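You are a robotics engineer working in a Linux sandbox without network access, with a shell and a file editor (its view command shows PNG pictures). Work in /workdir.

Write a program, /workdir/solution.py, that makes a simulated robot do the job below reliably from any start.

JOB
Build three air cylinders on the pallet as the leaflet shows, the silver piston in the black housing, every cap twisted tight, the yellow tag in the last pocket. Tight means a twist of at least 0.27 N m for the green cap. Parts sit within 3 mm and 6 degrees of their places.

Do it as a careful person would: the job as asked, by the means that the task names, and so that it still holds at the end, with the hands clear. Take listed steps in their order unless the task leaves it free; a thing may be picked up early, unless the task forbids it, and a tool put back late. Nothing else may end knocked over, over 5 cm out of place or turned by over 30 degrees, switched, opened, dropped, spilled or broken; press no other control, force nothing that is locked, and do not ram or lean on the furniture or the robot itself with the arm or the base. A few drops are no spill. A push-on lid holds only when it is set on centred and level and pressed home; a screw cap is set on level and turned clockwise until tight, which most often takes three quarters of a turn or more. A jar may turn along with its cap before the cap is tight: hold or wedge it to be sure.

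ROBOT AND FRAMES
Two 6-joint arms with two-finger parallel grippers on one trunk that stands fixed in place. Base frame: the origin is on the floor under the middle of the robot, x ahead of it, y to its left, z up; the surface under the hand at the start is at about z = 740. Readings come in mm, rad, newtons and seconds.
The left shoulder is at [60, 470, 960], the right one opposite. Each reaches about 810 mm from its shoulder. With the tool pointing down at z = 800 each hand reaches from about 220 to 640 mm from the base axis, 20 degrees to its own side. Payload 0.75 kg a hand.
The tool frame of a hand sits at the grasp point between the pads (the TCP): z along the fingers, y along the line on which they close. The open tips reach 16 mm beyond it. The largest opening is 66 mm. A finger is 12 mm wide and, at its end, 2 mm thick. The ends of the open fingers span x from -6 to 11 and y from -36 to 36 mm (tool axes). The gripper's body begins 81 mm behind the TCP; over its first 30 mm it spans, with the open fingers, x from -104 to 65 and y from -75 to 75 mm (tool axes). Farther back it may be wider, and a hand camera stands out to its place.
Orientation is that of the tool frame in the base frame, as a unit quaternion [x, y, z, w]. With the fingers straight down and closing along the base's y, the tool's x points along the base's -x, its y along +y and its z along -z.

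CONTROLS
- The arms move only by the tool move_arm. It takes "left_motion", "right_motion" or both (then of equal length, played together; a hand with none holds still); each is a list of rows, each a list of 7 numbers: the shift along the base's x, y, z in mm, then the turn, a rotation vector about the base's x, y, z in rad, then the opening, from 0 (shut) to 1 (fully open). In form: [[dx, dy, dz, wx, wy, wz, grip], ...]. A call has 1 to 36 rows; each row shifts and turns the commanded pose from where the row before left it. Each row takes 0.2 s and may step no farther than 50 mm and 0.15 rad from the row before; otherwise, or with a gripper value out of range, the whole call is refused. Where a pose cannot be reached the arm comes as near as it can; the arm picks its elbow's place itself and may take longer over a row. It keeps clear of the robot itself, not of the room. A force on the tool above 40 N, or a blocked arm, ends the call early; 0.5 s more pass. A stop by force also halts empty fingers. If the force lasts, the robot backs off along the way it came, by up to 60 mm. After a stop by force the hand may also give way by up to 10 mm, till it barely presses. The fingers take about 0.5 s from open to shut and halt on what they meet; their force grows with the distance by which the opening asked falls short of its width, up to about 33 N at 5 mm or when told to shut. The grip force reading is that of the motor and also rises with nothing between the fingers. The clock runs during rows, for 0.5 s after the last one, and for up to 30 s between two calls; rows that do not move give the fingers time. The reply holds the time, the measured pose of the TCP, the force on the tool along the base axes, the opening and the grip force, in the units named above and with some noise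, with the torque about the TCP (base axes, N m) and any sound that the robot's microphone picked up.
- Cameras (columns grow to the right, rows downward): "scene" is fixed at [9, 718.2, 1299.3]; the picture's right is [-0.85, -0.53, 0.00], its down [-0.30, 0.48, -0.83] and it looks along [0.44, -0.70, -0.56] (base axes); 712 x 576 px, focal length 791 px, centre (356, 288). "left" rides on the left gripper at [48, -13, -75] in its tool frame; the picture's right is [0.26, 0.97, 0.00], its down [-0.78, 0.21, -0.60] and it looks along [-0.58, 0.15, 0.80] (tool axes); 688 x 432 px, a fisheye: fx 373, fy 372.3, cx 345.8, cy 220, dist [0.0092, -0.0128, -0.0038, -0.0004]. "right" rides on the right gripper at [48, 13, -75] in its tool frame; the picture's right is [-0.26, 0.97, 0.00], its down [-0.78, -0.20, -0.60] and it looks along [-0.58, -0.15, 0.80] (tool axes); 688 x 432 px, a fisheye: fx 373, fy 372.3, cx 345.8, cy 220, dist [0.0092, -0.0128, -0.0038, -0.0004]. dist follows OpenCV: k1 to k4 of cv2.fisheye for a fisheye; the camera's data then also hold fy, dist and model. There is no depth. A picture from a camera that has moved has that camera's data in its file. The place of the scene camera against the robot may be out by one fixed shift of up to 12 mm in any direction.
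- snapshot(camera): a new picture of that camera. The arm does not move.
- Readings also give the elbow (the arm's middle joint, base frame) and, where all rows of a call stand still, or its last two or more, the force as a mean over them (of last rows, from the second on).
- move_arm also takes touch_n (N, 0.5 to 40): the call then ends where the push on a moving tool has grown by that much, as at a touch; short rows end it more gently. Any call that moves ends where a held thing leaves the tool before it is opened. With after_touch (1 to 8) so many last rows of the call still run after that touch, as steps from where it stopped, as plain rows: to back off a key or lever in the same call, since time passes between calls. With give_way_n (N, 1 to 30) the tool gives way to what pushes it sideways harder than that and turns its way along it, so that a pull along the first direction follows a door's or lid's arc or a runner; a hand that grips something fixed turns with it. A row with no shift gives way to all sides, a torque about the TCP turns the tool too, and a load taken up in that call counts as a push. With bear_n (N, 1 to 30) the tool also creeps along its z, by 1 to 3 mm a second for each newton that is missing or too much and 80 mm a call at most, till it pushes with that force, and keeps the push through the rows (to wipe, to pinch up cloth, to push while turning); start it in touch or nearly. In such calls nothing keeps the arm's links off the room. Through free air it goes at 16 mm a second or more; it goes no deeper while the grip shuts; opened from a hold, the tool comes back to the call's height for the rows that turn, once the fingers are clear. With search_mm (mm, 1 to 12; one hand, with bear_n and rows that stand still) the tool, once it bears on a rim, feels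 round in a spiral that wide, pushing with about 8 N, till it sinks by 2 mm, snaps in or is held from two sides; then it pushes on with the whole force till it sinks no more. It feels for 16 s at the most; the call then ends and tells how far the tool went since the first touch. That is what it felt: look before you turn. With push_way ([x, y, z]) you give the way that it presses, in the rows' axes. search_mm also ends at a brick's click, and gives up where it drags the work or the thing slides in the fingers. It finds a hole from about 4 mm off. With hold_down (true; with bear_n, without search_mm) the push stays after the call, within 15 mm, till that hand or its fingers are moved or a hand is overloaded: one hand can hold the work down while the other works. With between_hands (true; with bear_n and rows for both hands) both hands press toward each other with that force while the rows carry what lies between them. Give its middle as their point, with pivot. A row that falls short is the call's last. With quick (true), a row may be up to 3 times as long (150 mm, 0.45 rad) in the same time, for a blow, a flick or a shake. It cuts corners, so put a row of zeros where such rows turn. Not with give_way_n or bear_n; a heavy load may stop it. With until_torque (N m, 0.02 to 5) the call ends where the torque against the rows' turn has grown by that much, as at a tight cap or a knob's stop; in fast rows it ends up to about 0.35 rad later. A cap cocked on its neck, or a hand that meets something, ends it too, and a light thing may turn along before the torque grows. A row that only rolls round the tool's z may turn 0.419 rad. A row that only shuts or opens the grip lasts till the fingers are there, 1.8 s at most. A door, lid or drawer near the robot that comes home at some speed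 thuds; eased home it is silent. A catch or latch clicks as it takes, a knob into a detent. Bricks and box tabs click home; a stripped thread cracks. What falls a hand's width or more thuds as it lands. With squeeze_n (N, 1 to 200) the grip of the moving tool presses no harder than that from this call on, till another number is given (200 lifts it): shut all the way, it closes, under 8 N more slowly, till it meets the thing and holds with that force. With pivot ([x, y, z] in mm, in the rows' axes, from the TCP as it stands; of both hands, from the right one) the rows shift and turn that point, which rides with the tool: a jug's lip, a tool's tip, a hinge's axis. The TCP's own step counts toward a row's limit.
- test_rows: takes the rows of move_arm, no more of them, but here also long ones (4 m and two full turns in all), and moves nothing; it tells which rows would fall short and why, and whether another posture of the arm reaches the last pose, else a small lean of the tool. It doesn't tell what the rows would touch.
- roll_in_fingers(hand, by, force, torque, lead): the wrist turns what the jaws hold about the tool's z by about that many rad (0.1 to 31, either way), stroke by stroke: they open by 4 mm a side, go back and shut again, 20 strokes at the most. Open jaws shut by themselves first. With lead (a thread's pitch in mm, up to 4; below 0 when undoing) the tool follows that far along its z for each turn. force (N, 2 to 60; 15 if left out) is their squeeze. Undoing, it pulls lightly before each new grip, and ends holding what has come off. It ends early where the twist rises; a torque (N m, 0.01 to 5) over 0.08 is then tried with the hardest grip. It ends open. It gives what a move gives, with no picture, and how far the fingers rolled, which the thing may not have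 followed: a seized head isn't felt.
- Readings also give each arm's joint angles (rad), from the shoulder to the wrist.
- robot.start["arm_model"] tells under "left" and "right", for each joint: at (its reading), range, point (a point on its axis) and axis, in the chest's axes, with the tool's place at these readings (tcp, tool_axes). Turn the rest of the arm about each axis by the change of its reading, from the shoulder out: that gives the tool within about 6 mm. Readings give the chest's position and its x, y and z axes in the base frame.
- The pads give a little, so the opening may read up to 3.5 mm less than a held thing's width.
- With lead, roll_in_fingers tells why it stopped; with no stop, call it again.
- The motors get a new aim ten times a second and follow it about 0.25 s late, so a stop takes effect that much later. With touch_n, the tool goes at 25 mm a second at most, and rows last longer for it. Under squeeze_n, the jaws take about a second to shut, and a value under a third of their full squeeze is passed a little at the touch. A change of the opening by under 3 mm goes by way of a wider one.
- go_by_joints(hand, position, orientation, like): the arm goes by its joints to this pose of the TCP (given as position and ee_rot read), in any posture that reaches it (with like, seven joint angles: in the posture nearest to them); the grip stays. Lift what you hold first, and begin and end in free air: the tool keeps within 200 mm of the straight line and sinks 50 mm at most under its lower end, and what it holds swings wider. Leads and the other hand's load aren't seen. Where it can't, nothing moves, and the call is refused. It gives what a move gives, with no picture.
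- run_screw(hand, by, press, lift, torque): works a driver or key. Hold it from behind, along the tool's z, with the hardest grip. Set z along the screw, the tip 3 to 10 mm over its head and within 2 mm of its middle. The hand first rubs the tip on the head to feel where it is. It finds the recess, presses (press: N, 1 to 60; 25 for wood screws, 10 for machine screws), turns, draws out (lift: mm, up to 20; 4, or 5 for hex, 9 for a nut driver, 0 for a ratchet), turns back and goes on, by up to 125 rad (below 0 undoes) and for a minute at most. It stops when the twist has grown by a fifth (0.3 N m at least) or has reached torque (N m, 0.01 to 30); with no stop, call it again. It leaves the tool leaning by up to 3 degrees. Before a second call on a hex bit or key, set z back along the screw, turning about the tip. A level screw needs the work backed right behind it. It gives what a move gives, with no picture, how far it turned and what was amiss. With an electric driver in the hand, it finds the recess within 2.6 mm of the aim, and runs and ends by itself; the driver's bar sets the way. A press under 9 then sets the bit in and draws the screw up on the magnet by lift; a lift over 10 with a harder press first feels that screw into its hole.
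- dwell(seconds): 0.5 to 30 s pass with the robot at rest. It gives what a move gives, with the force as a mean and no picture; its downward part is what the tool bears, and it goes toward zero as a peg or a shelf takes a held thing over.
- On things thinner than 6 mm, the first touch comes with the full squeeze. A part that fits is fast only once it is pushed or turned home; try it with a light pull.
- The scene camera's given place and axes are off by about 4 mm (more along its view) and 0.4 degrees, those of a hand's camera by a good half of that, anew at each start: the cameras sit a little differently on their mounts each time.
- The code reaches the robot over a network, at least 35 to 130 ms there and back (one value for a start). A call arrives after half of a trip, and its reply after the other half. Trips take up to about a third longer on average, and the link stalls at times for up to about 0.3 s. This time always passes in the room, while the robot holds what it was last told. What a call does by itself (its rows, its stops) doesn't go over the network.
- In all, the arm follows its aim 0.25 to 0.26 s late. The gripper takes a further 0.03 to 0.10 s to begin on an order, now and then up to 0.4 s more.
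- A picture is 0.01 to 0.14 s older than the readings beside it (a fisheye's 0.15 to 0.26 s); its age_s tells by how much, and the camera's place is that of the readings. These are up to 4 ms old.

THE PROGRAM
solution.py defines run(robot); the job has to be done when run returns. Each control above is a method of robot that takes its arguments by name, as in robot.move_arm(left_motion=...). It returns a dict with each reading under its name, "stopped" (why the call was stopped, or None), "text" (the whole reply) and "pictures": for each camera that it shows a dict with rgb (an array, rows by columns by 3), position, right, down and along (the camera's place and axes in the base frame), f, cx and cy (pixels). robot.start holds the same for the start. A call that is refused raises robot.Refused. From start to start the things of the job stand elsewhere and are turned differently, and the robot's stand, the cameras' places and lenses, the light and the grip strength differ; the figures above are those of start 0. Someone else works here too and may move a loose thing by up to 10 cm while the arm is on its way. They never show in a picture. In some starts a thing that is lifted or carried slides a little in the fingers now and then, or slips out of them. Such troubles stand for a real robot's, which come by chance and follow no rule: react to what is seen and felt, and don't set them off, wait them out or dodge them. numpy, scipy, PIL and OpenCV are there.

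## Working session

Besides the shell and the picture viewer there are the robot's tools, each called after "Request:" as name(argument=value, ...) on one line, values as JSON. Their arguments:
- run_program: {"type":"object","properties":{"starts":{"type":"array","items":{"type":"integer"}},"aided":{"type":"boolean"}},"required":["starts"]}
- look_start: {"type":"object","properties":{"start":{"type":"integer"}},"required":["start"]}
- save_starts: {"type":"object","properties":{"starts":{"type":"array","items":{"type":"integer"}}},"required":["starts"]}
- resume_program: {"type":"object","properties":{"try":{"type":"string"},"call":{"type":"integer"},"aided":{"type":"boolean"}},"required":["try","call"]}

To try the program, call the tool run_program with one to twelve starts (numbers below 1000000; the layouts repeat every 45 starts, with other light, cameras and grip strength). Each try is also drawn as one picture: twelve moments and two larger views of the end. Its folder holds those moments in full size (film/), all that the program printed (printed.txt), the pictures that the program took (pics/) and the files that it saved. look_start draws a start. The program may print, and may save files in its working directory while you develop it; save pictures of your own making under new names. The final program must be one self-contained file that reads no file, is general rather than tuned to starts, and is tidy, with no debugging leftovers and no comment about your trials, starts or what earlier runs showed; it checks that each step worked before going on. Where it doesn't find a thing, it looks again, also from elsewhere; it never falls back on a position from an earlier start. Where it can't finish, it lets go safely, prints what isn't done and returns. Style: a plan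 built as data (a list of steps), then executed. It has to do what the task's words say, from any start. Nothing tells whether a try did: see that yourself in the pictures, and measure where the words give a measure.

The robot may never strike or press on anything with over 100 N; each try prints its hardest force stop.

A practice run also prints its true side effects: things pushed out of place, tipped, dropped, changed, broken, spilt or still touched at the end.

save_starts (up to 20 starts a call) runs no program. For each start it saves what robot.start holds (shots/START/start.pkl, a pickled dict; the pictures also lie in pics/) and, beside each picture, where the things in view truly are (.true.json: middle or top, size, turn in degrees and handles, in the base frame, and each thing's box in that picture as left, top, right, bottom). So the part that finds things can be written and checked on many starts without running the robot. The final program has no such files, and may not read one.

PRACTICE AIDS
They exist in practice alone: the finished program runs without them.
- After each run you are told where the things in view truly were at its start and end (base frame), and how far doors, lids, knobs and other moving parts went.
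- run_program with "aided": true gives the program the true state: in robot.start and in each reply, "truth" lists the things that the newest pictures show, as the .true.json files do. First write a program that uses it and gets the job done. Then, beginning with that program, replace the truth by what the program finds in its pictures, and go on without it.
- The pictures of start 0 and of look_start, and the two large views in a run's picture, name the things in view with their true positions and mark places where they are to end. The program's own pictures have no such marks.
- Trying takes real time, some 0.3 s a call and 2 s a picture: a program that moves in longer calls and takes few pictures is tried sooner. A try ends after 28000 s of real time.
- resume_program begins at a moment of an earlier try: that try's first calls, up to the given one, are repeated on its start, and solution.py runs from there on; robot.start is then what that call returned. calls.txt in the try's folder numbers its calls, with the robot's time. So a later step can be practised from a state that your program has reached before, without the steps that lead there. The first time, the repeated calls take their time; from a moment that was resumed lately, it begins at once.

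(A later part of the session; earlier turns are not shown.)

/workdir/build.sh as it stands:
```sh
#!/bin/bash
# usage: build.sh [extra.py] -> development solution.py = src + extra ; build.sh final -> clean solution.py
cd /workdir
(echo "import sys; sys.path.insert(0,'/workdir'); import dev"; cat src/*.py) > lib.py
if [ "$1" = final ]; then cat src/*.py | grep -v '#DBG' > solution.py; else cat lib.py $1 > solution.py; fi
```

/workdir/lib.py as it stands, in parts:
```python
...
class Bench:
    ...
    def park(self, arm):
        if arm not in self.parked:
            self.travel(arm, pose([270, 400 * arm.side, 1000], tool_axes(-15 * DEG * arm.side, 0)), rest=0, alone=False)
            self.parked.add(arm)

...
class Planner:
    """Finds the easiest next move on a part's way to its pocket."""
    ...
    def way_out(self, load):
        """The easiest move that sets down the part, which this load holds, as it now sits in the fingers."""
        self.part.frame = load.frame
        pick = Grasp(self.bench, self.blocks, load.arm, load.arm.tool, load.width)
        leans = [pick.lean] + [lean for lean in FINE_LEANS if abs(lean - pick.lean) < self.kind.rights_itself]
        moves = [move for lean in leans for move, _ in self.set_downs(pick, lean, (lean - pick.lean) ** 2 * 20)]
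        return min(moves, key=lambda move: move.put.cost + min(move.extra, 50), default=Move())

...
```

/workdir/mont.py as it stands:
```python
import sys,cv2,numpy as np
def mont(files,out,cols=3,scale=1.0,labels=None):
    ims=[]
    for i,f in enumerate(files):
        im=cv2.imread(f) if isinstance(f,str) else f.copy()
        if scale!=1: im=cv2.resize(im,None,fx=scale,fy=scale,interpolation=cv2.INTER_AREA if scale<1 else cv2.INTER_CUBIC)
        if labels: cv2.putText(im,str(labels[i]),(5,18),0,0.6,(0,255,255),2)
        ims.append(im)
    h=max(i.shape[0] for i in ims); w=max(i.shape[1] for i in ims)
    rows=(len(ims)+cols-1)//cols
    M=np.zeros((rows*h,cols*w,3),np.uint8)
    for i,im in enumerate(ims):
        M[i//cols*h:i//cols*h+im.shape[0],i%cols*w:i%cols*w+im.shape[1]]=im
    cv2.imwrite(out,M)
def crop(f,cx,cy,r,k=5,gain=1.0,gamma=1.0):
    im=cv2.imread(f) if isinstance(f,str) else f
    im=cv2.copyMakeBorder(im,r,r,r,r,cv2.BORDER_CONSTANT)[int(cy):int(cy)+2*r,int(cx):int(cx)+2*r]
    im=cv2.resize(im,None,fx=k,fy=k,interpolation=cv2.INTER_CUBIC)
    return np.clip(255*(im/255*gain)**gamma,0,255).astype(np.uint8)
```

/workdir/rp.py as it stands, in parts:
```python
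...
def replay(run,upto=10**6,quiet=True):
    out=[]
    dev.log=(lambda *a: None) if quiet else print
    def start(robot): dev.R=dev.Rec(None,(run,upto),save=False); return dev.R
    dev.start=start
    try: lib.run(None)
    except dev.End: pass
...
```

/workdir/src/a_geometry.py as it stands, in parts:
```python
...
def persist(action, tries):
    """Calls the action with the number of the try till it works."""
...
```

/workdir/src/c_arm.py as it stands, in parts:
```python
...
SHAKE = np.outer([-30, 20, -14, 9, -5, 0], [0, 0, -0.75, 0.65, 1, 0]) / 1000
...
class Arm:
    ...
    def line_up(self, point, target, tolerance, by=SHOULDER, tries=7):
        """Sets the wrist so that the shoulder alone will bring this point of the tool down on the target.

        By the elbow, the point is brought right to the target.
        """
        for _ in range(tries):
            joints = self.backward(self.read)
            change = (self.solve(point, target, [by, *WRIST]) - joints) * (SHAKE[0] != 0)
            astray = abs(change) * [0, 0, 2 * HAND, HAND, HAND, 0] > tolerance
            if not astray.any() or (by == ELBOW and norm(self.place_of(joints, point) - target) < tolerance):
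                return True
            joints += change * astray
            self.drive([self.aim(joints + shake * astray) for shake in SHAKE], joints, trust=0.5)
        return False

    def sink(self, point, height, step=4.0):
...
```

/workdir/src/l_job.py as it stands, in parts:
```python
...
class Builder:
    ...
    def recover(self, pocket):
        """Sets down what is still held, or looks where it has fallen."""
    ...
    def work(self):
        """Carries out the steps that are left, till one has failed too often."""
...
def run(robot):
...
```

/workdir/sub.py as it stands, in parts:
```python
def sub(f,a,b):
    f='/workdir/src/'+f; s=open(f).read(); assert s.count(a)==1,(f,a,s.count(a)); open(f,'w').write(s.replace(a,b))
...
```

```bash
cd /workdir && cat src/k_twist.py src/l_job.py; cat dev.py
```

```text
# ---------------------------------------------------------------------------- tightening a cap

MEETING = np.array([340.0, 50.0, 900.0])  # where one hand holds a cylinder's foot for the other, y to its own side
SIDE_HEADING, SIDE_GRIP, SIDE_GRIP_HEIGHT = 97 * DEG, np.array([TIP[0], 0.0, 11.0]), 6.0
RIM_GRIP_DEPTH, CENTRING_HEIGHT, CARRYING_HEIGHT = 2.15, 20.5, 12.0
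RUB_RADIUS, TWIST_STEP, TWIST_STEPS, RAMP_STEPS = 4.0, 4 * DEG, 33, 14
# Torques in N m: what the wrist takes to turn a free cap at the most, and how much more it takes
# once the cap draws down, while weak fingers slip on it, once it is tight and at its stop.
FREE_TORQUE, RAMP_TORQUE, SLIP_TORQUE, TIGHT_TORQUE, STOP_TORQUE = 0.18, 0.09, 0.19, 0.275, 0.42


class Twister:
    """Tightens the cap of a lifted cylinder: the other hand holds the housing, which would turn along in its pocket."""

    def __init__(self, handler, pocket, housing):
        self.handler, self.bench, self.load = handler, handler.bench, handler.load
        self.pocket, self.housing = pocket, housing
        self.arm, self.helper = self.load.arm, self.load.arm.other
        self.proud = np.clip(self.load.part.frame[2, 3] - self.load.part.level, 0, PROUD)
        self.hold = self.carrying = None
        self.free = FREE_TORQUE
        self.turned = self.caught = False  # whether the cap has ever turned freely, and has resisted in the last twist
        self.ramp = 0  # in how many steps the cap has drawn down
        self.peaks = []  # the three highest torques that it has borne since
        self.jams = 0  # how often it has come to a sudden stop, as it does if the fingers also hold the housing

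    def present(self):
        """Holds the cylinder out in the middle, with the fingers closing crosswise to the helper's."""
        foot = MEETING * [1, self.arm.side, 1]
        axes = tool_axes(self.arm.side * (SIDE_HEADING - np.pi / 2), heading_and_lean(self.arm.tool)[1])
        self.carrying = self.load.upright_at(foot, pose(foot, axes))
        self.bench.travel(self.arm, self.carrying)

    def hold_housing(self, attempt):
        helper, axes = self.helper, tool_axes(self.arm.side * SIDE_HEADING, np.pi / 2)
        frame = shifted(self.load.frame, -self.proud * UP)

        def tool(back):
            return pose(carry(frame, UP * SIDE_GRIP_HEIGHT) - axes @ (SIDE_GRIP + [0, 0, back]), axes)

        self.load.feel()
        helper.set_opening(62)
        if not attempt:
            self.bench.travel(helper, tool(80), rest=0, alone=False)
        for back, doubt, reaches in ((50 + 15 * attempt, 5, (28, 22, 15, 10, 6, 4, 3)), (25, 1.5, (8, 5, 3, 2.5))):
            helper.move(tool(back), step=10, rest=1)
            view = self.bench.look(helper)
            dev.keep('side', view, kind=self.housing.name, frame=frame)  #DBG
            fit = refit(view, self.housing, frame, doubt, doubt, 0.015, reaches)
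            dev.log(dev.n(), ' side', fit.matched, fit.shown, twist_between(frame, fit.frame) * [1, 1, 1, 57, 57, 57])  #DBG
            if fit.share < 0.4:
                raise Setback(f"the {helper.name} hand does not make out the housing")
            frame = fit.frame
        helper.move(tool(0), step=7)
        target = carry(tool(0), SIDE_GRIP)
        helper.line_up(SIDE_GRIP, target, 1.2, by=ELBOW, tries=4)
        helper.relax()
        dev.log(dev.n(), ' side error', carry(helper.tool, SIDE_GRIP) - target, 'proud %.1f' % self.proud)  #DBG
        helper.set_opening(0)
        hold = Load(helper, self.load.part, inverse(helper.tool) @ shifted(self.load.frame, -self.proud * UP),
                    self.load.width)
        hold.feel()
        self.hold = self.handler.load = hold

    def see_cap(self):
        """The frame of a cylinder whose cap is where the hand sees the cap."""
        view = self.bench.look(self.arm)
        dev.keep('cap', view, kind='cylinder', frame=self.hold.frame)  #DBG
        fit = locate_capped(view, self.hold.frame, 8)
        if fit.share < 0.4:
            raise Setback("the cap is not to be seen")
        return fit.frame

    def take_anew(self, axes, target_at, tolerance):
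        """Lets go of the cylinder that the helper holds, and pinches it with these axes at a point found by its cap."""
        arm, point = self.arm, pinch_point(heading_and_lean(axes)[1])
        arm.relax()
        arm.set_opening(52)
        self.hold.feel()
        above = carry(self.hold.frame, UP * (CYLINDER_HEIGHT + PROUD + 7))
        arm.move(shifted(arm.tool, UP * max(above[2] - lowest_tip(arm.tool), 0)), step=5)
        arm.move(pose(above + 2 * UP - axes @ point, axes), rest=1)
        cap = self.see_cap()
        arm.move(pose(target_at(cap) - axes @ point, axes), step=4)
        for _ in range(4):
            arm.line_up(point, target_at(cap), 0.8 * tolerance, by=ELBOW, tries=5)
            arm.relax()
            cap = self.see_cap()
            dev.log(dev.n(), ' regrip error', carry(arm.tool, point) - target_at(cap))  #DBG
            if (abs(carry(arm.tool, point) - target_at(cap)) < [2 * tolerance, 2 * tolerance, tolerance]).all():
                break
        arm.set_opening(0)
        self.load.held = inverse(arm.tool) @ cap
        self.load.held[1, 3] -= carry(inverse(arm.tool), target_at(cap))[1]
        dev.log(dev.n(), ' shut %.1f' % arm.opening)  #DBG
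        self.load.feel()

    def along_axis(self, heading):
        return turn(np.cross(UP, self.hold.frame[:3, 2])) @ tool_axes(heading, 0)

    def take_both(self, axes, height):
        """Pinches cap and housing together. They are equally wide, so the flat pads centre one on the other."""
        self.take_anew(axes, lambda cap: np.r_[cap[:2, 3], self.hold.frame[2, 3] + height], 1.3)

    def twist(self, press):
        """Presses on the cap, rubs it round into its seat and turns it clockwise, till it stops or the fingers slip.

        Slipping fingers soon lever the cylinder out of the helper's. Returns the rise of the torque in the last steps.
        """
        arm, torques = self.arm, []
        pressed = shifted(arm.tool, -press * UP)
        arm.move(pressed, step=2, trust=0)
        if not self.caught:
            rub = [shifted(pressed, RUB_RADIUS * rot_z(k * 45 * DEG)[:, 0] - UP * k / 8) for k in range(12)]
            arm.move(*rub, shifted(pressed, -2 * UP), step=3, trust=0)
            dev.log(dev.n(), ' rubbed', twist_between(pressed, arm.tool)[:3], arm.force); dev.peek(arm); dev.log('  peek', dev.theta(self.hold.frame[:3, 3] + 20 * UP))  #DBG
        for step in range(TWIST_STEPS + RAMP_STEPS):
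            arm.send([arm.command @ pose(TIP, rot_z(TWIST_STEP)) @ pose(-TIP)])
            torques.append(-arm.moment @ arm.read[:3, 2])
            free = min(np.median(torques[:6]), self.free)
            rise = np.array(torques[-RAMP_STEPS:]) - free
            if (rise[-1] > STOP_TORQUE or np.sum(rise > SLIP_TORQUE) >= (4 if self.peaks else 7)
                    or (step >= TWIST_STEPS and rise[-3:].mean() < RAMP_TORQUE)
                    or (step == 3 and not self.turned and rise.min() > 0)):
                break
        self.turned |= free < FREE_TORQUE
        self.caught = rise[-3:].mean() > RAMP_TORQUE or not self.turned
        self.free = min(free + 0.03, self.free)  # the next twist may begin under load, in a slightly other posture
        dev.log(dev.n(), ' TWIST', *['%.0f' % (100 * t) for t in torques], 'free %.2f' % free, dev.sound())  #DBG
        return rise

    def turn_home(self, attempt):
        """Twists the cap till it is tight. One that has not taken twice is centred on the housing first."""
        if attempt > 1 and not self.caught:
            for swing in (np.pi / 2, np.pi):
                self.take_both(self.along_axis(self.arm.side * (SIDE_HEADING - swing)), CENTRING_HEIGHT)
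        depth = RIM_GRIP_DEPTH - 0.2 * self.jams
        self.take_anew(self.along_axis(self.arm.bearing(self.hold.frame[:3, 3]) + 60 * DEG),
                       lambda cap: carry(cap, UP * (CYLINDER_HEIGHT - depth)), 0.6)
        rise = self.twist(press=3 + attempt)
        if not self.caught:
            raise Setback("the cap turns but does not take")
        self.ramp += self.turned * np.sum((rise > RAMP_TORQUE) & (rise < TIGHT_TORQUE))
        if self.ramp + self.jams < 3:
            self.jams += 1
            raise Setback("the cap has stopped without growing tighter first")
        self.peaks = sorted([*self.peaks, *rise])[-3:]
        if rise[-1] < STOP_TORQUE and np.mean(self.peaks) < TIGHT_TORQUE:
            raise Setback("the fingers slip on the cap before it is tight")
        self.bench.tight.add(self.pocket)

    def hand_back(self):
        """Takes the cylinder back from the helper. The hand that is then empty withdraws."""
        try:
            if self.hold:
                persist(lambda attempt: self.take_both(self.carrying[:3, :3], CARRYING_HEIGHT), 4)
                self.handler.load = self.load
        finally:
            empty = self.handler.load.arm.other
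            empty.relax()
            empty.set_opening(62)
            empty.move(empty.tool @ pose([0, 0, -80]), step=10)
            self.bench.park(empty)

    def tighten(self):
        self.present()
        try:
            persist(self.hold_housing, 3)
            persist(self.turn_home, 6)
        finally:
            self.hand_back()


# ---------------------------------------------------------------------------- the job

@dataclass(frozen=True)
class Step:
    action: str
    kind: Kind
    pocket: str

    def __str__(self):
        return f"{self.action} the {self.kind.name} ({self.pocket} pocket)"


CYLINDERS = {"back left": (RED_HOUSING, BLACK_PISTON, SPRING),
             "back right": (BLACK_HOUSING, SILVER_PISTON, SPRING),
             "front right": (SILVER_HOUSING, BLACK_PISTON, SPRING)}
PLAN = ([Step("fit", kinds[layer], pocket) for layer in range(3) for pocket, kinds in CYLINDERS.items()]
        + [step for pocket in CYLINDERS for step in (Step("fit", CAP, pocket), Step("tighten", CYLINDER, pocket))]
        + [Step("fit", TAG, "front left")])
TRIES, NUDGES = 8, 4


def repair(pocket):
    """The steps that put a cylinder together again after it has fallen apart."""
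    shell, *inner = CYLINDERS[pocket]
    return ([Step("clear", kind, pocket) for kind in (CAP, *inner)] + [Step("fit", shell, pocket)]
            + [Step("refit", kind, pocket) for kind in inner] + [Step("fit", CAP, pocket)])


class Builder:
    """Carries out the steps of the plan and checks each."""

    def __init__(self, robot):
        self.bench = Bench(robot, [step.kind for step in PLAN if step.action == "fit"])
        self.handler = Handler(self.bench)
        self.left = list(PLAN)

    def choose(self, kind, pocket):
        """The planner for that loose part of this kind which is the easiest to fit, or is already over the pocket."""
        planners = [Planner(self.bench, part, pocket) for part in self.bench.loose if part.kind is kind]
        return min(planners, default=None,
                   key=lambda planner: (planner.part.level <= PALLET_TOP, planner.next_move(detours=False).cost))

    def take(self, kind, planner, direct=True):
        """Takes up the planner's part and returns the move to go on with. Where that fails, looks over the table."""
        move = planner and self.handler.approach(planner, direct)
        if not (move and self.handler.pick(planner.part, move.pick)):
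            self.bench.look_again([kind], planner and planner.part)
            raise Setback(f"no {kind.name} could be taken where one had been seen")
        return move

    def fetch(self, kind, pocket):
        """Takes a part of this kind into a hand that can put it into the pocket. Returns the grasp for that."""
        planner = self.choose(kind, pocket)
        for _ in range(5):
            move = self.take(kind, planner)
            if move.spot is None:
                return move.put
            self.handler.set_down(move.put, move.spot)
            planner = Planner(self.bench, planner.part, pocket)
        raise Setback(f"the {kind.name} does not come within reach")

    def put_in(self, kind, pocket, put):
        """Puts the held part into its place and looks whether it sits. One that should fall in is helped along."""
        bench = self.bench
        self.handler.insert(put, pocket)
        part = Part(kind, pose(bench.pocket(pocket) + kind.mouth * UP), PALLET_TOP + kind.mouth)
        nudges = NUDGES if kind.drop else 0
        while not bench.inspect(put.arm, kind, pocket):
            dev.log('RESULT', False, dev.near(bench.pocket(pocket) + 10 * UP, 45))  #DBG
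            if not nudges:
                bench.loose.append(part)
                raise Setback(f"the {kind.name} does not sit in its place")
            put, nudges = Planner(bench, part, pocket).crosswise(put), nudges - 1
            self.handler.nudge(put, part, pocket)
        dev.log('RESULT', True, dev.near(bench.pocket(pocket) + 10 * UP, 45))  #DBG
        bench.note_fitted(kind, pocket)

    def fit(self, kind, pocket):
        self.put_in(kind, pocket, self.fetch(kind, pocket))

    def refit(self, kind, pocket):
        """Fits the part unless it has stayed in its housing."""
        if self.bench.inspect(self.bench.working, kind, pocket):
            self.bench.note_fitted(kind, pocket)
        else:
            self.fit(kind, pocket)

    def clear(self, kind, pocket):
        """Moves a part of this kind that has fallen on the pallet to the table."""
        for part in [part for part in self.bench.loose if part.kind is kind and part.level > PEG_TOP and part.believed]:
            move = self.take(kind, Planner(self.bench, part, pocket), direct=False)
            self.handler.set_down(move.put, move.spot)

    def tighten(self, kind, pocket):
        """Lifts the cylinder out, tightens its cap between both hands and puts it back."""
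        bench = self.bench
        if bench.filled[pocket]:
            bench.note_lifted(pocket)
        elif pocket not in bench.tight and not any(part.kind is kind and part.believed for part in bench.loose):
            self.left[:0] = repair(pocket)
            bench.note_apart([*CYLINDERS[pocket], CAP])
            raise Setback("it has fallen apart")
        put = self.fetch(kind, pocket)
        if pocket not in bench.tight:
            Twister(self.handler, pocket, CYLINDERS[pocket][0]).tighten()
        self.put_in(kind, pocket, put)

    def recover(self, pocket):
        """Sets down what is still held, or looks where it has fallen."""
        bench, load = self.bench, self.handler.load
        if load and load.is_held:
            move = Planner(bench, load.part, pocket).way_out(load)
            if move.put is None:
                raise Setback(f"there is no room to set the {load.part.kind.name} down")
            self.handler.set_down(move.put, move.spot)
        elif load:
            self.handler.load = None
            bench.travel(load.arm, load.arm.raised(load.arm.tool, TRAVEL_HEIGHT))
            bench.look_again([load.part.kind])

    def work(self):
        """Carries out the steps that are left, till one has failed too often."""
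        setbacks = collections.Counter()
        while self.left and setbacks[self.left[0]] < TRIES:
            step = self.left[0]
            dev.log('=====', step, dev.clock())  #DBG
            try:
                getattr(self, step.action)(step.kind, step.pocket)
                self.left.pop(0)
            except Setback as reason:
                print(f"{step}: {reason}")
                dev.log(dev.n(), 'SETBACK', reason)  #DBG
                setbacks[step] += 1
                self.bench.failures += [self.handler.tried] if self.handler.tried else []
                persist(lambda attempt: self.recover(step.pocket), 4)


def run(robot):
    robot = dev.start(robot)  #DBG
    builder = Builder(robot)
    dev.prepare(builder)  #DBG
    try:
        persist(builder.bench.survey, 3)
        builder.work()
        for arm in builder.bench.arms:
            builder.bench.park(arm)
    except (Setback, robot.Refused) as reason:
        print(reason)
    for step in builder.left:
        print("not done:", step)
    dev.log('GAVE UP' if builder.left else 'done', dev.clock())  #DBG
"""development harness: records calls, can fast-forward through a recorded try"""
import pickle, glob, os, sys, time, numpy as np, cv2
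np.set_printoptions(precision=2,suppress=True,linewidth=200)
_log=None
def log(*a):
    global _log
    if _log is None: _log=open('log.txt','w')
    print(*a,file=_log,flush=True)
def pack(r):
    r=dict(r); r.pop('text',None) if not r.get('stopped') else None
    if r.get('pictures'): r['pictures']={k:{**p,'rgb':cv2.imencode('.png',np.asarray(p['rgb']))[1]} for k,p in r['pictures'].items()}
    return r
def unpack(r):
    r=dict(r); r.setdefault('text','')
    if r.get('pictures'): r['pictures']={k:{**p,'rgb':cv2.imdecode(p['rgb'],1)} for k,p in r['pictures'].items()}
    return r
def records(run):
    out=[]; f=open(f'/workdir/runs/{run}/rec.pkl','rb')
    while True:
        try: out.append(pickle.load(f))
        except Exception: return out
class End(BaseException): pass
class Rec:
    class Refused(Exception): pass
    def __init__(s,robot,replay=None,save=True):
        s.spent={}; s.robot=robot; s.n=0; s.f=open('rec.pkl','wb') if save else None; s.old=[]
        if robot is not None: s.Refused=robot.Refused
        if replay: s.old=records(replay[0])[:replay[1]+1]; s.start=unpack(s.old[0][2])
        else: s.start=robot.start
        s.last=s.start; s.truth=s.start.get('truth'); s.put('start',{},s.start)
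    def put(s,n,k,r):
        if s.f: pickle.dump((n,k,pack(r)),s.f); s.f.flush()
    def __getattr__(s,name):
        def call(**k):
            s.n+=1
            if s.n<len(s.old):
                if s.old[s.n][0]!=name: log('REPLAY MISMATCH',s.n,name,s.old[s.n][0]); raise End()
                r=unpack(s.old[s.n][2]); k=s.old[s.n][1]
            elif s.robot is None: raise End()
            else:
                t0=time.time(); r=getattr(s.robot,name)(**k); s.spent[name]=s.spent.get(name,0)+time.time()-t0
            s.put(name,k,r); s.truth=r.get('truth',s.truth)
            if 'time' in r: s.last=r
            return r
        return call
def ticket(tag):
    """a different small number for each try that runs with this tag"""
    os.makedirs('/workdir/tickets',exist_ok=True)
    for i in range(1000):
        try: os.close(os.open(f'/workdir/tickets/{tag}_{i}',os.O_CREAT|os.O_EXCL)); return i
        except FileExistsError: pass
STEPS,LAG=24,0.075
R=None; T0=time.time()
def start(robot):
    global R,T0
    T0=time.time(); rp=None
    if os.path.exists('/workdir/replay.txt'): a=open('/workdir/replay.txt').read().split(); rp=(a[0],int(a[1]))
    R=Rec(robot,rp); return R
def n(): return R.n
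def clock(): return 'call %d sim %.0f real %.0f'%(R.n,R.last['time'],time.time()-T0)
def sound():
    t=R.last.get('text',''); return [l for l in t.split('\n') if 'sound' in l.lower() or 'heard' in l.lower()] or ''
def near(p,r=25):
    return ' | '.join('%s %s y%s t%s'%(t['name'],[int(x) for x in t['centre']],t.get('yaw'),t.get('tilt')) for t in (R.truth or []) if np.linalg.norm(np.subtract(t['centre'],p))<r and 'holder' not in t['name'])
PEEK=True
def peek(arm):
    if PEEK: R.snapshot(camera=arm.name)
def keep(tag,view,**k):
    """saves a view with its context for offline work"""
    import copy
    v=copy.copy(view); d={a:getattr(v,a) for a in('camera','focal','centre','dist')}; d['rgb']=cv2.imencode('.png',v.rgb)[1]; d['free']=np.packbits(v.free)
    d['tool']=v.camera@np.linalg.inv(v.arm.mount); d['arm']=v.arm.name
    with open('kept.pkl','ab') as f: pickle.dump((tag,R.n,d,k,R.truth),f)

VAR=None
def variant(name):
    global VAR
    if VAR is None:
        import json; tag,table=json.load(open('/workdir/variants.json')); VAR=table[ticket(tag)%len(table)]; log('VARIANT',VAR)
    return VAR.get(name,0)
def theta(p):
    T=[t for t in (R.truth or []) if np.linalg.norm(np.subtract(t['centre'],p))<45]; h=[t for t in T if 'housing' in t['name']]; c=[t for t in T if 'green' in t['name']]
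    if not(h and c): return 'unseen'
    h,c=h[0],c[0]; return 'THETA %.0f dz %.0f tilt %s %s housing yaw %s'%((h['yaw']+60-c['yaw']+30)%120-30,c['centre'][2]-h['centre'][2],h['tilt'],c['tilt'],h['yaw'])
DONE=set(); RNG=np.random.default_rng()
def offset(kind,pocket):
    """a deliberate error at the first try of each piston and spring"""
    if not(kind.drop and variant('offset')) or (kind.name,pocket) in DONE: return 0
    DONE.add((kind.name,pocket)); size=RNG.choice(variant('offset')); a=RNG.uniform(0,2*np.pi); log('OFFSET',kind.name,pocket,size,'%.0f'%np.degrees(a))
    return size*np.array([np.cos(a),np.sin(a),0])
def prepare(builder): pass
```

```bash
cd /workdir && cat rp.py && ./build.sh && (python -m pyflakes lib.py 2>&1 | head -20; true) && ls runs | tail -14
```

```text
"""rp.py: replays a recorded try offline through the current program; hooks get called on the way"""
import lib, dev, sys, numpy as np
from lib import *
from mont import *
def replay(run,upto=10**6,quiet=True):
    out=[]
    dev.log=(lambda *a: None) if quiet else print
    def start(robot): dev.R=dev.Rec(None,(run,upto),save=False); return dev.R
    dev.start=start
    try: lib.run(None)
    except dev.End: pass
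def draw(v,kind,frame,r=45,k=4,im=None,c=None,colour=(0,255,0)):
    c=v.project(kind.middle(frame)).astype(int) if c is None else c
    im=crop(v.rgb[...,::-1].copy(),*c,r,k,1.15,0.75) if im is None else im
    for p in projected_outline(v,kind.outline(carry(inverse(frame),v.eye)),frame)[1]:
        cv2.circle(im,tuple(np.int32(((p-c+r+0.5)*k-0.5)*16)),14,colour,-1,cv2.LINE_AA,4)
    return im
import pickle,glob
KIND={k.name:k for k in(RED_HOUSING,BLACK_HOUSING,SILVER_HOUSING,BLACK_PISTON,SILVER_PISTON,CAP,SPRING,TAG,CYLINDER)}
def kept(pattern,tag=None,kind=None):
    for f in sorted(glob.glob(f'/workdir/runs/{pattern}/kept.pkl')):
        fh=open(f,'rb')
        while True:
            try: t,n,d,k,truth=pickle.load(fh)
            except EOFError: break
            if (tag and t not in tag) or (kind and k.get('kind') not in kind): continue
            rgb=cv2.imdecode(d['rgb'],1); c=d['camera']
            v=View(dict(rgb=rgb,right=c[:3,0],down=c[:3,1],along=c[:3,2],position=c[:3,3],f=d['focal'][0],fy=d['focal'][1],cx=d['centre'][0],cy=d['centre'][1],dist=d['dist']))
            v.free=np.unpackbits(d['free']).reshape(rgb.shape[:2]).astype(bool); v.tool=d['tool']; v.n=n; v.run=f.split('/')[-2]; v.tag=t; v.truth=truth; v.k=k
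            yield v
python3.13: No module named pyflakes
043_start42
043_start43
044_start10
044_start13
044_start18
044_start20
044_start21
044_start24
044_start28
044_start3
044_start30
044_start34
044_start44
044_start8
```

```bash
cd /workdir && cat sub.py && cat > e.py <<'EOF'
from sub import *
sub('c_arm.py','''< tolerance):
                return True
''','''< tolerance):
                return
''')
sub('c_arm.py','''for shake in SHAKE], joints, trust=0.5)
        return False
''','''for shake in SHAKE], joints, trust=0.5)
''')
sub('l_job.py','''    def recover(self, pocket):
        """Sets down what is still held, or looks where it has fallen."""
        bench, load = self.bench, self.handler.load
        if load and load.is_held:
            move = Planner(bench, load.part, pocket).way_out(load)
''','''    def recover(self):
        """Sets down what is still held, or looks where it has fallen."""
        bench, load = self.bench, self.handler.load
        if load and load.is_held:
            move = Planner(bench, load.part, self.left[0].pocket).way_out(load)
''')
sub('l_job.py','''        """Carries out the steps that are left, till one has failed too often."""
        setbacks = collections.Counter()
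''','''        """Surveys the bench and carries out the steps that are left, till one has failed too often."""
        persist(self.bench.survey, 3)
        setbacks = collections.Counter()
''')
sub('l_job.py','''                persist(lambda attempt: self.recover(step.pocket), 4)
''','''                persist(lambda attempt: self.recover(), 4)

    def withdraw(self):
        """Leaves both hands empty and clear of the work."""
        self.recover()
        for arm in self.bench.arms:
            self.bench.park(arm)
''')
sub('l_job.py','''    try:
        persist(builder.bench.survey, 3)
        builder.work()
        for arm in builder.bench.arms:
            builder.bench.park(arm)
    except (Setback, robot.Refused) as reason:
        print(reason)
''','''    for stage in (builder.work, builder.withdraw):
        try:
            stage()
        except (Setback, robot.Refused) as reason:
            print(reason)
''')
EOF
python e.py && ./build.sh && cat > t31.py <<'EOF'
from rp import *
import time
t=time.time()
replay('044_start24',420,quiet=False)
print(time.time()-t)
EOF
python t31.py 2>&1 | tail -25 | cut -c1-200
python - <<'EOF'
# crude undefined-name check
import ast,builtins,subprocess
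src=subprocess.run("cat /workdir/src/*.py | grep -v '#DBG'",shell=True,capture_output=True,text=True).stdout
tree=ast.parse(src)
defined=set(dir(builtins))
used={}
for n in ast.walk(tree):
    if isinstance(n,(ast.FunctionDef,ast.ClassDef)): defined.add(n.name)
    if isinstance(n,ast.arg): defined.add(n.arg)
    if isinstance(n,ast.alias): defined.add((n.asname or n.name).split('.')[0])
    if isinstance(n,ast.ExceptHandler) and n.name: defined.add(n.name)
    if isinstance(n,ast.Name):
        if isinstance(n.ctx,ast.Store): defined.add(n.id)
        else: used.setdefault(n.id,n.lineno)
print('undefined',{k:v for k,v in used.items() if k not in defined})
attrs={n.attr for n in ast.walk(tree) if isinstance(n,ast.Attribute) and isinstance(n.ctx,ast.Load)}
print('unused',[d for d in defined-set(dir(builtins)) if d not in used and d not in attrs])
stores={n.attr for n in ast.walk(tree) if isinstance(n,ast.Attribute) and isinstance(n.ctx,ast.Store)}
print('attr stored never read',stores-attrs)
EOF
```

```text
def sub(f,a,b):
    f='/workdir/src/'+f; s=open(f).read(); assert s.count(a)==1,(f,a,s.count(a)); open(f,'w').write(s.replace(a,b))
def between(f,a,b,new):
    """replaces from the start of a up to the start of b"""
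    f='/workdir/src/'+f; s=open(f).read(); assert s.count(a)==1,(f,a,s.count(a)); i=s.index(a); j=s.index(b,i+1) if b else len(s); open(f,'w').write(s[:i]+new+s[j:])
361  shut 38.5 [ 9.87  0.02 20.6 ]
  pocket None 95 165 [ 1.36 -1.07 -0.98] [499.39  63.02 271.99]
  held green cap 50 55 [-0.2   0.21 -0.3   0.83  0.18 -0.48] [ 9.66  0.23 20.3 ]
  marks 114 1.17
  lined [-0.21 -0.02 -0.  ]
  sunk [-0.42 -0.07  0.71] [-6.7  5.   1.6] lean 30
375  check green cap 70 76 [-0.67  0.52  0.03 -0.15  0.62  0.  ] 1.00 THETA -8 dz 13 tilt 0 0 housing yaw 27.0
RESULT True bronze spring [536, 6, 786] y134.0 t0 | black housing [536, 6, 783] y27.0 t0 | silver piston [535, 6, 784] y-148.0 t0 | green cap [536, 6, 796] y-145.0 t0
===== tighten the cylinder (back right pocket) call 375 sim 609 real 95
375 plan cylinder 4.9 left [-45.  30. -45.  30.] None
 sight cylinder 0.69 [537.33   4.41 785.4 ] [0. 0. 0.] 0 bronze spring [536, 6, 786] y134.0 t0 | black housing [536, 6, 783] y27.0 t0 | silver piston [535, 6, 784] y-148.0 t0 | green cap [536, 6, 796]
  capped 70 76 [-0.54  0.21  0.27 -0.02  0.07 -0.  ] THETA -8 dz 13 tilt 0 0 housing yaw 27.0
  refine 70 76 [-0.53  0.21  0.27  0.    0.    0.  ] [536.79   4.61 785.67]
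  capped 72 76 [ 0.24  0.12 -0.1  -0.06 -0.02 -0.  ] THETA -8 dz 13 tilt 0 0 housing yaw 27.0
  refine 72 76 [ 0.24  0.13 -0.1   0.    0.    0.  ] [537.03   4.74 785.56]
382  pick error [-0.49  0.07  0.36] opening 48.8
383  shut 38.6 [12.25  0.02 25.62]
389  side 61 74 [-2.5   1.76  1.19 -1.2  -0.28  0.  ]
391  side 59 74 [ 0.1  -0.23  0.66 -0.56  0.12 -0.  ]
393  side error [ 0.46  0.22 -0.72] proud 0.2
  capped 70 76 [-1.1   0.22  0.4   0.13  0.54  0.  ] THETA -8 dz 13 tilt 0 0 housing yaw 79.0
REPLAY MISMATCH 403 snapshot move_arm
REPLAY MISMATCH 406 move_arm snapshot
REPLAY MISMATCH 410 move_arm snapshot
96.14276099205017
undefined {}
unused ['_', '__str__', 'run', '__init__']
attr stored never read set()
```

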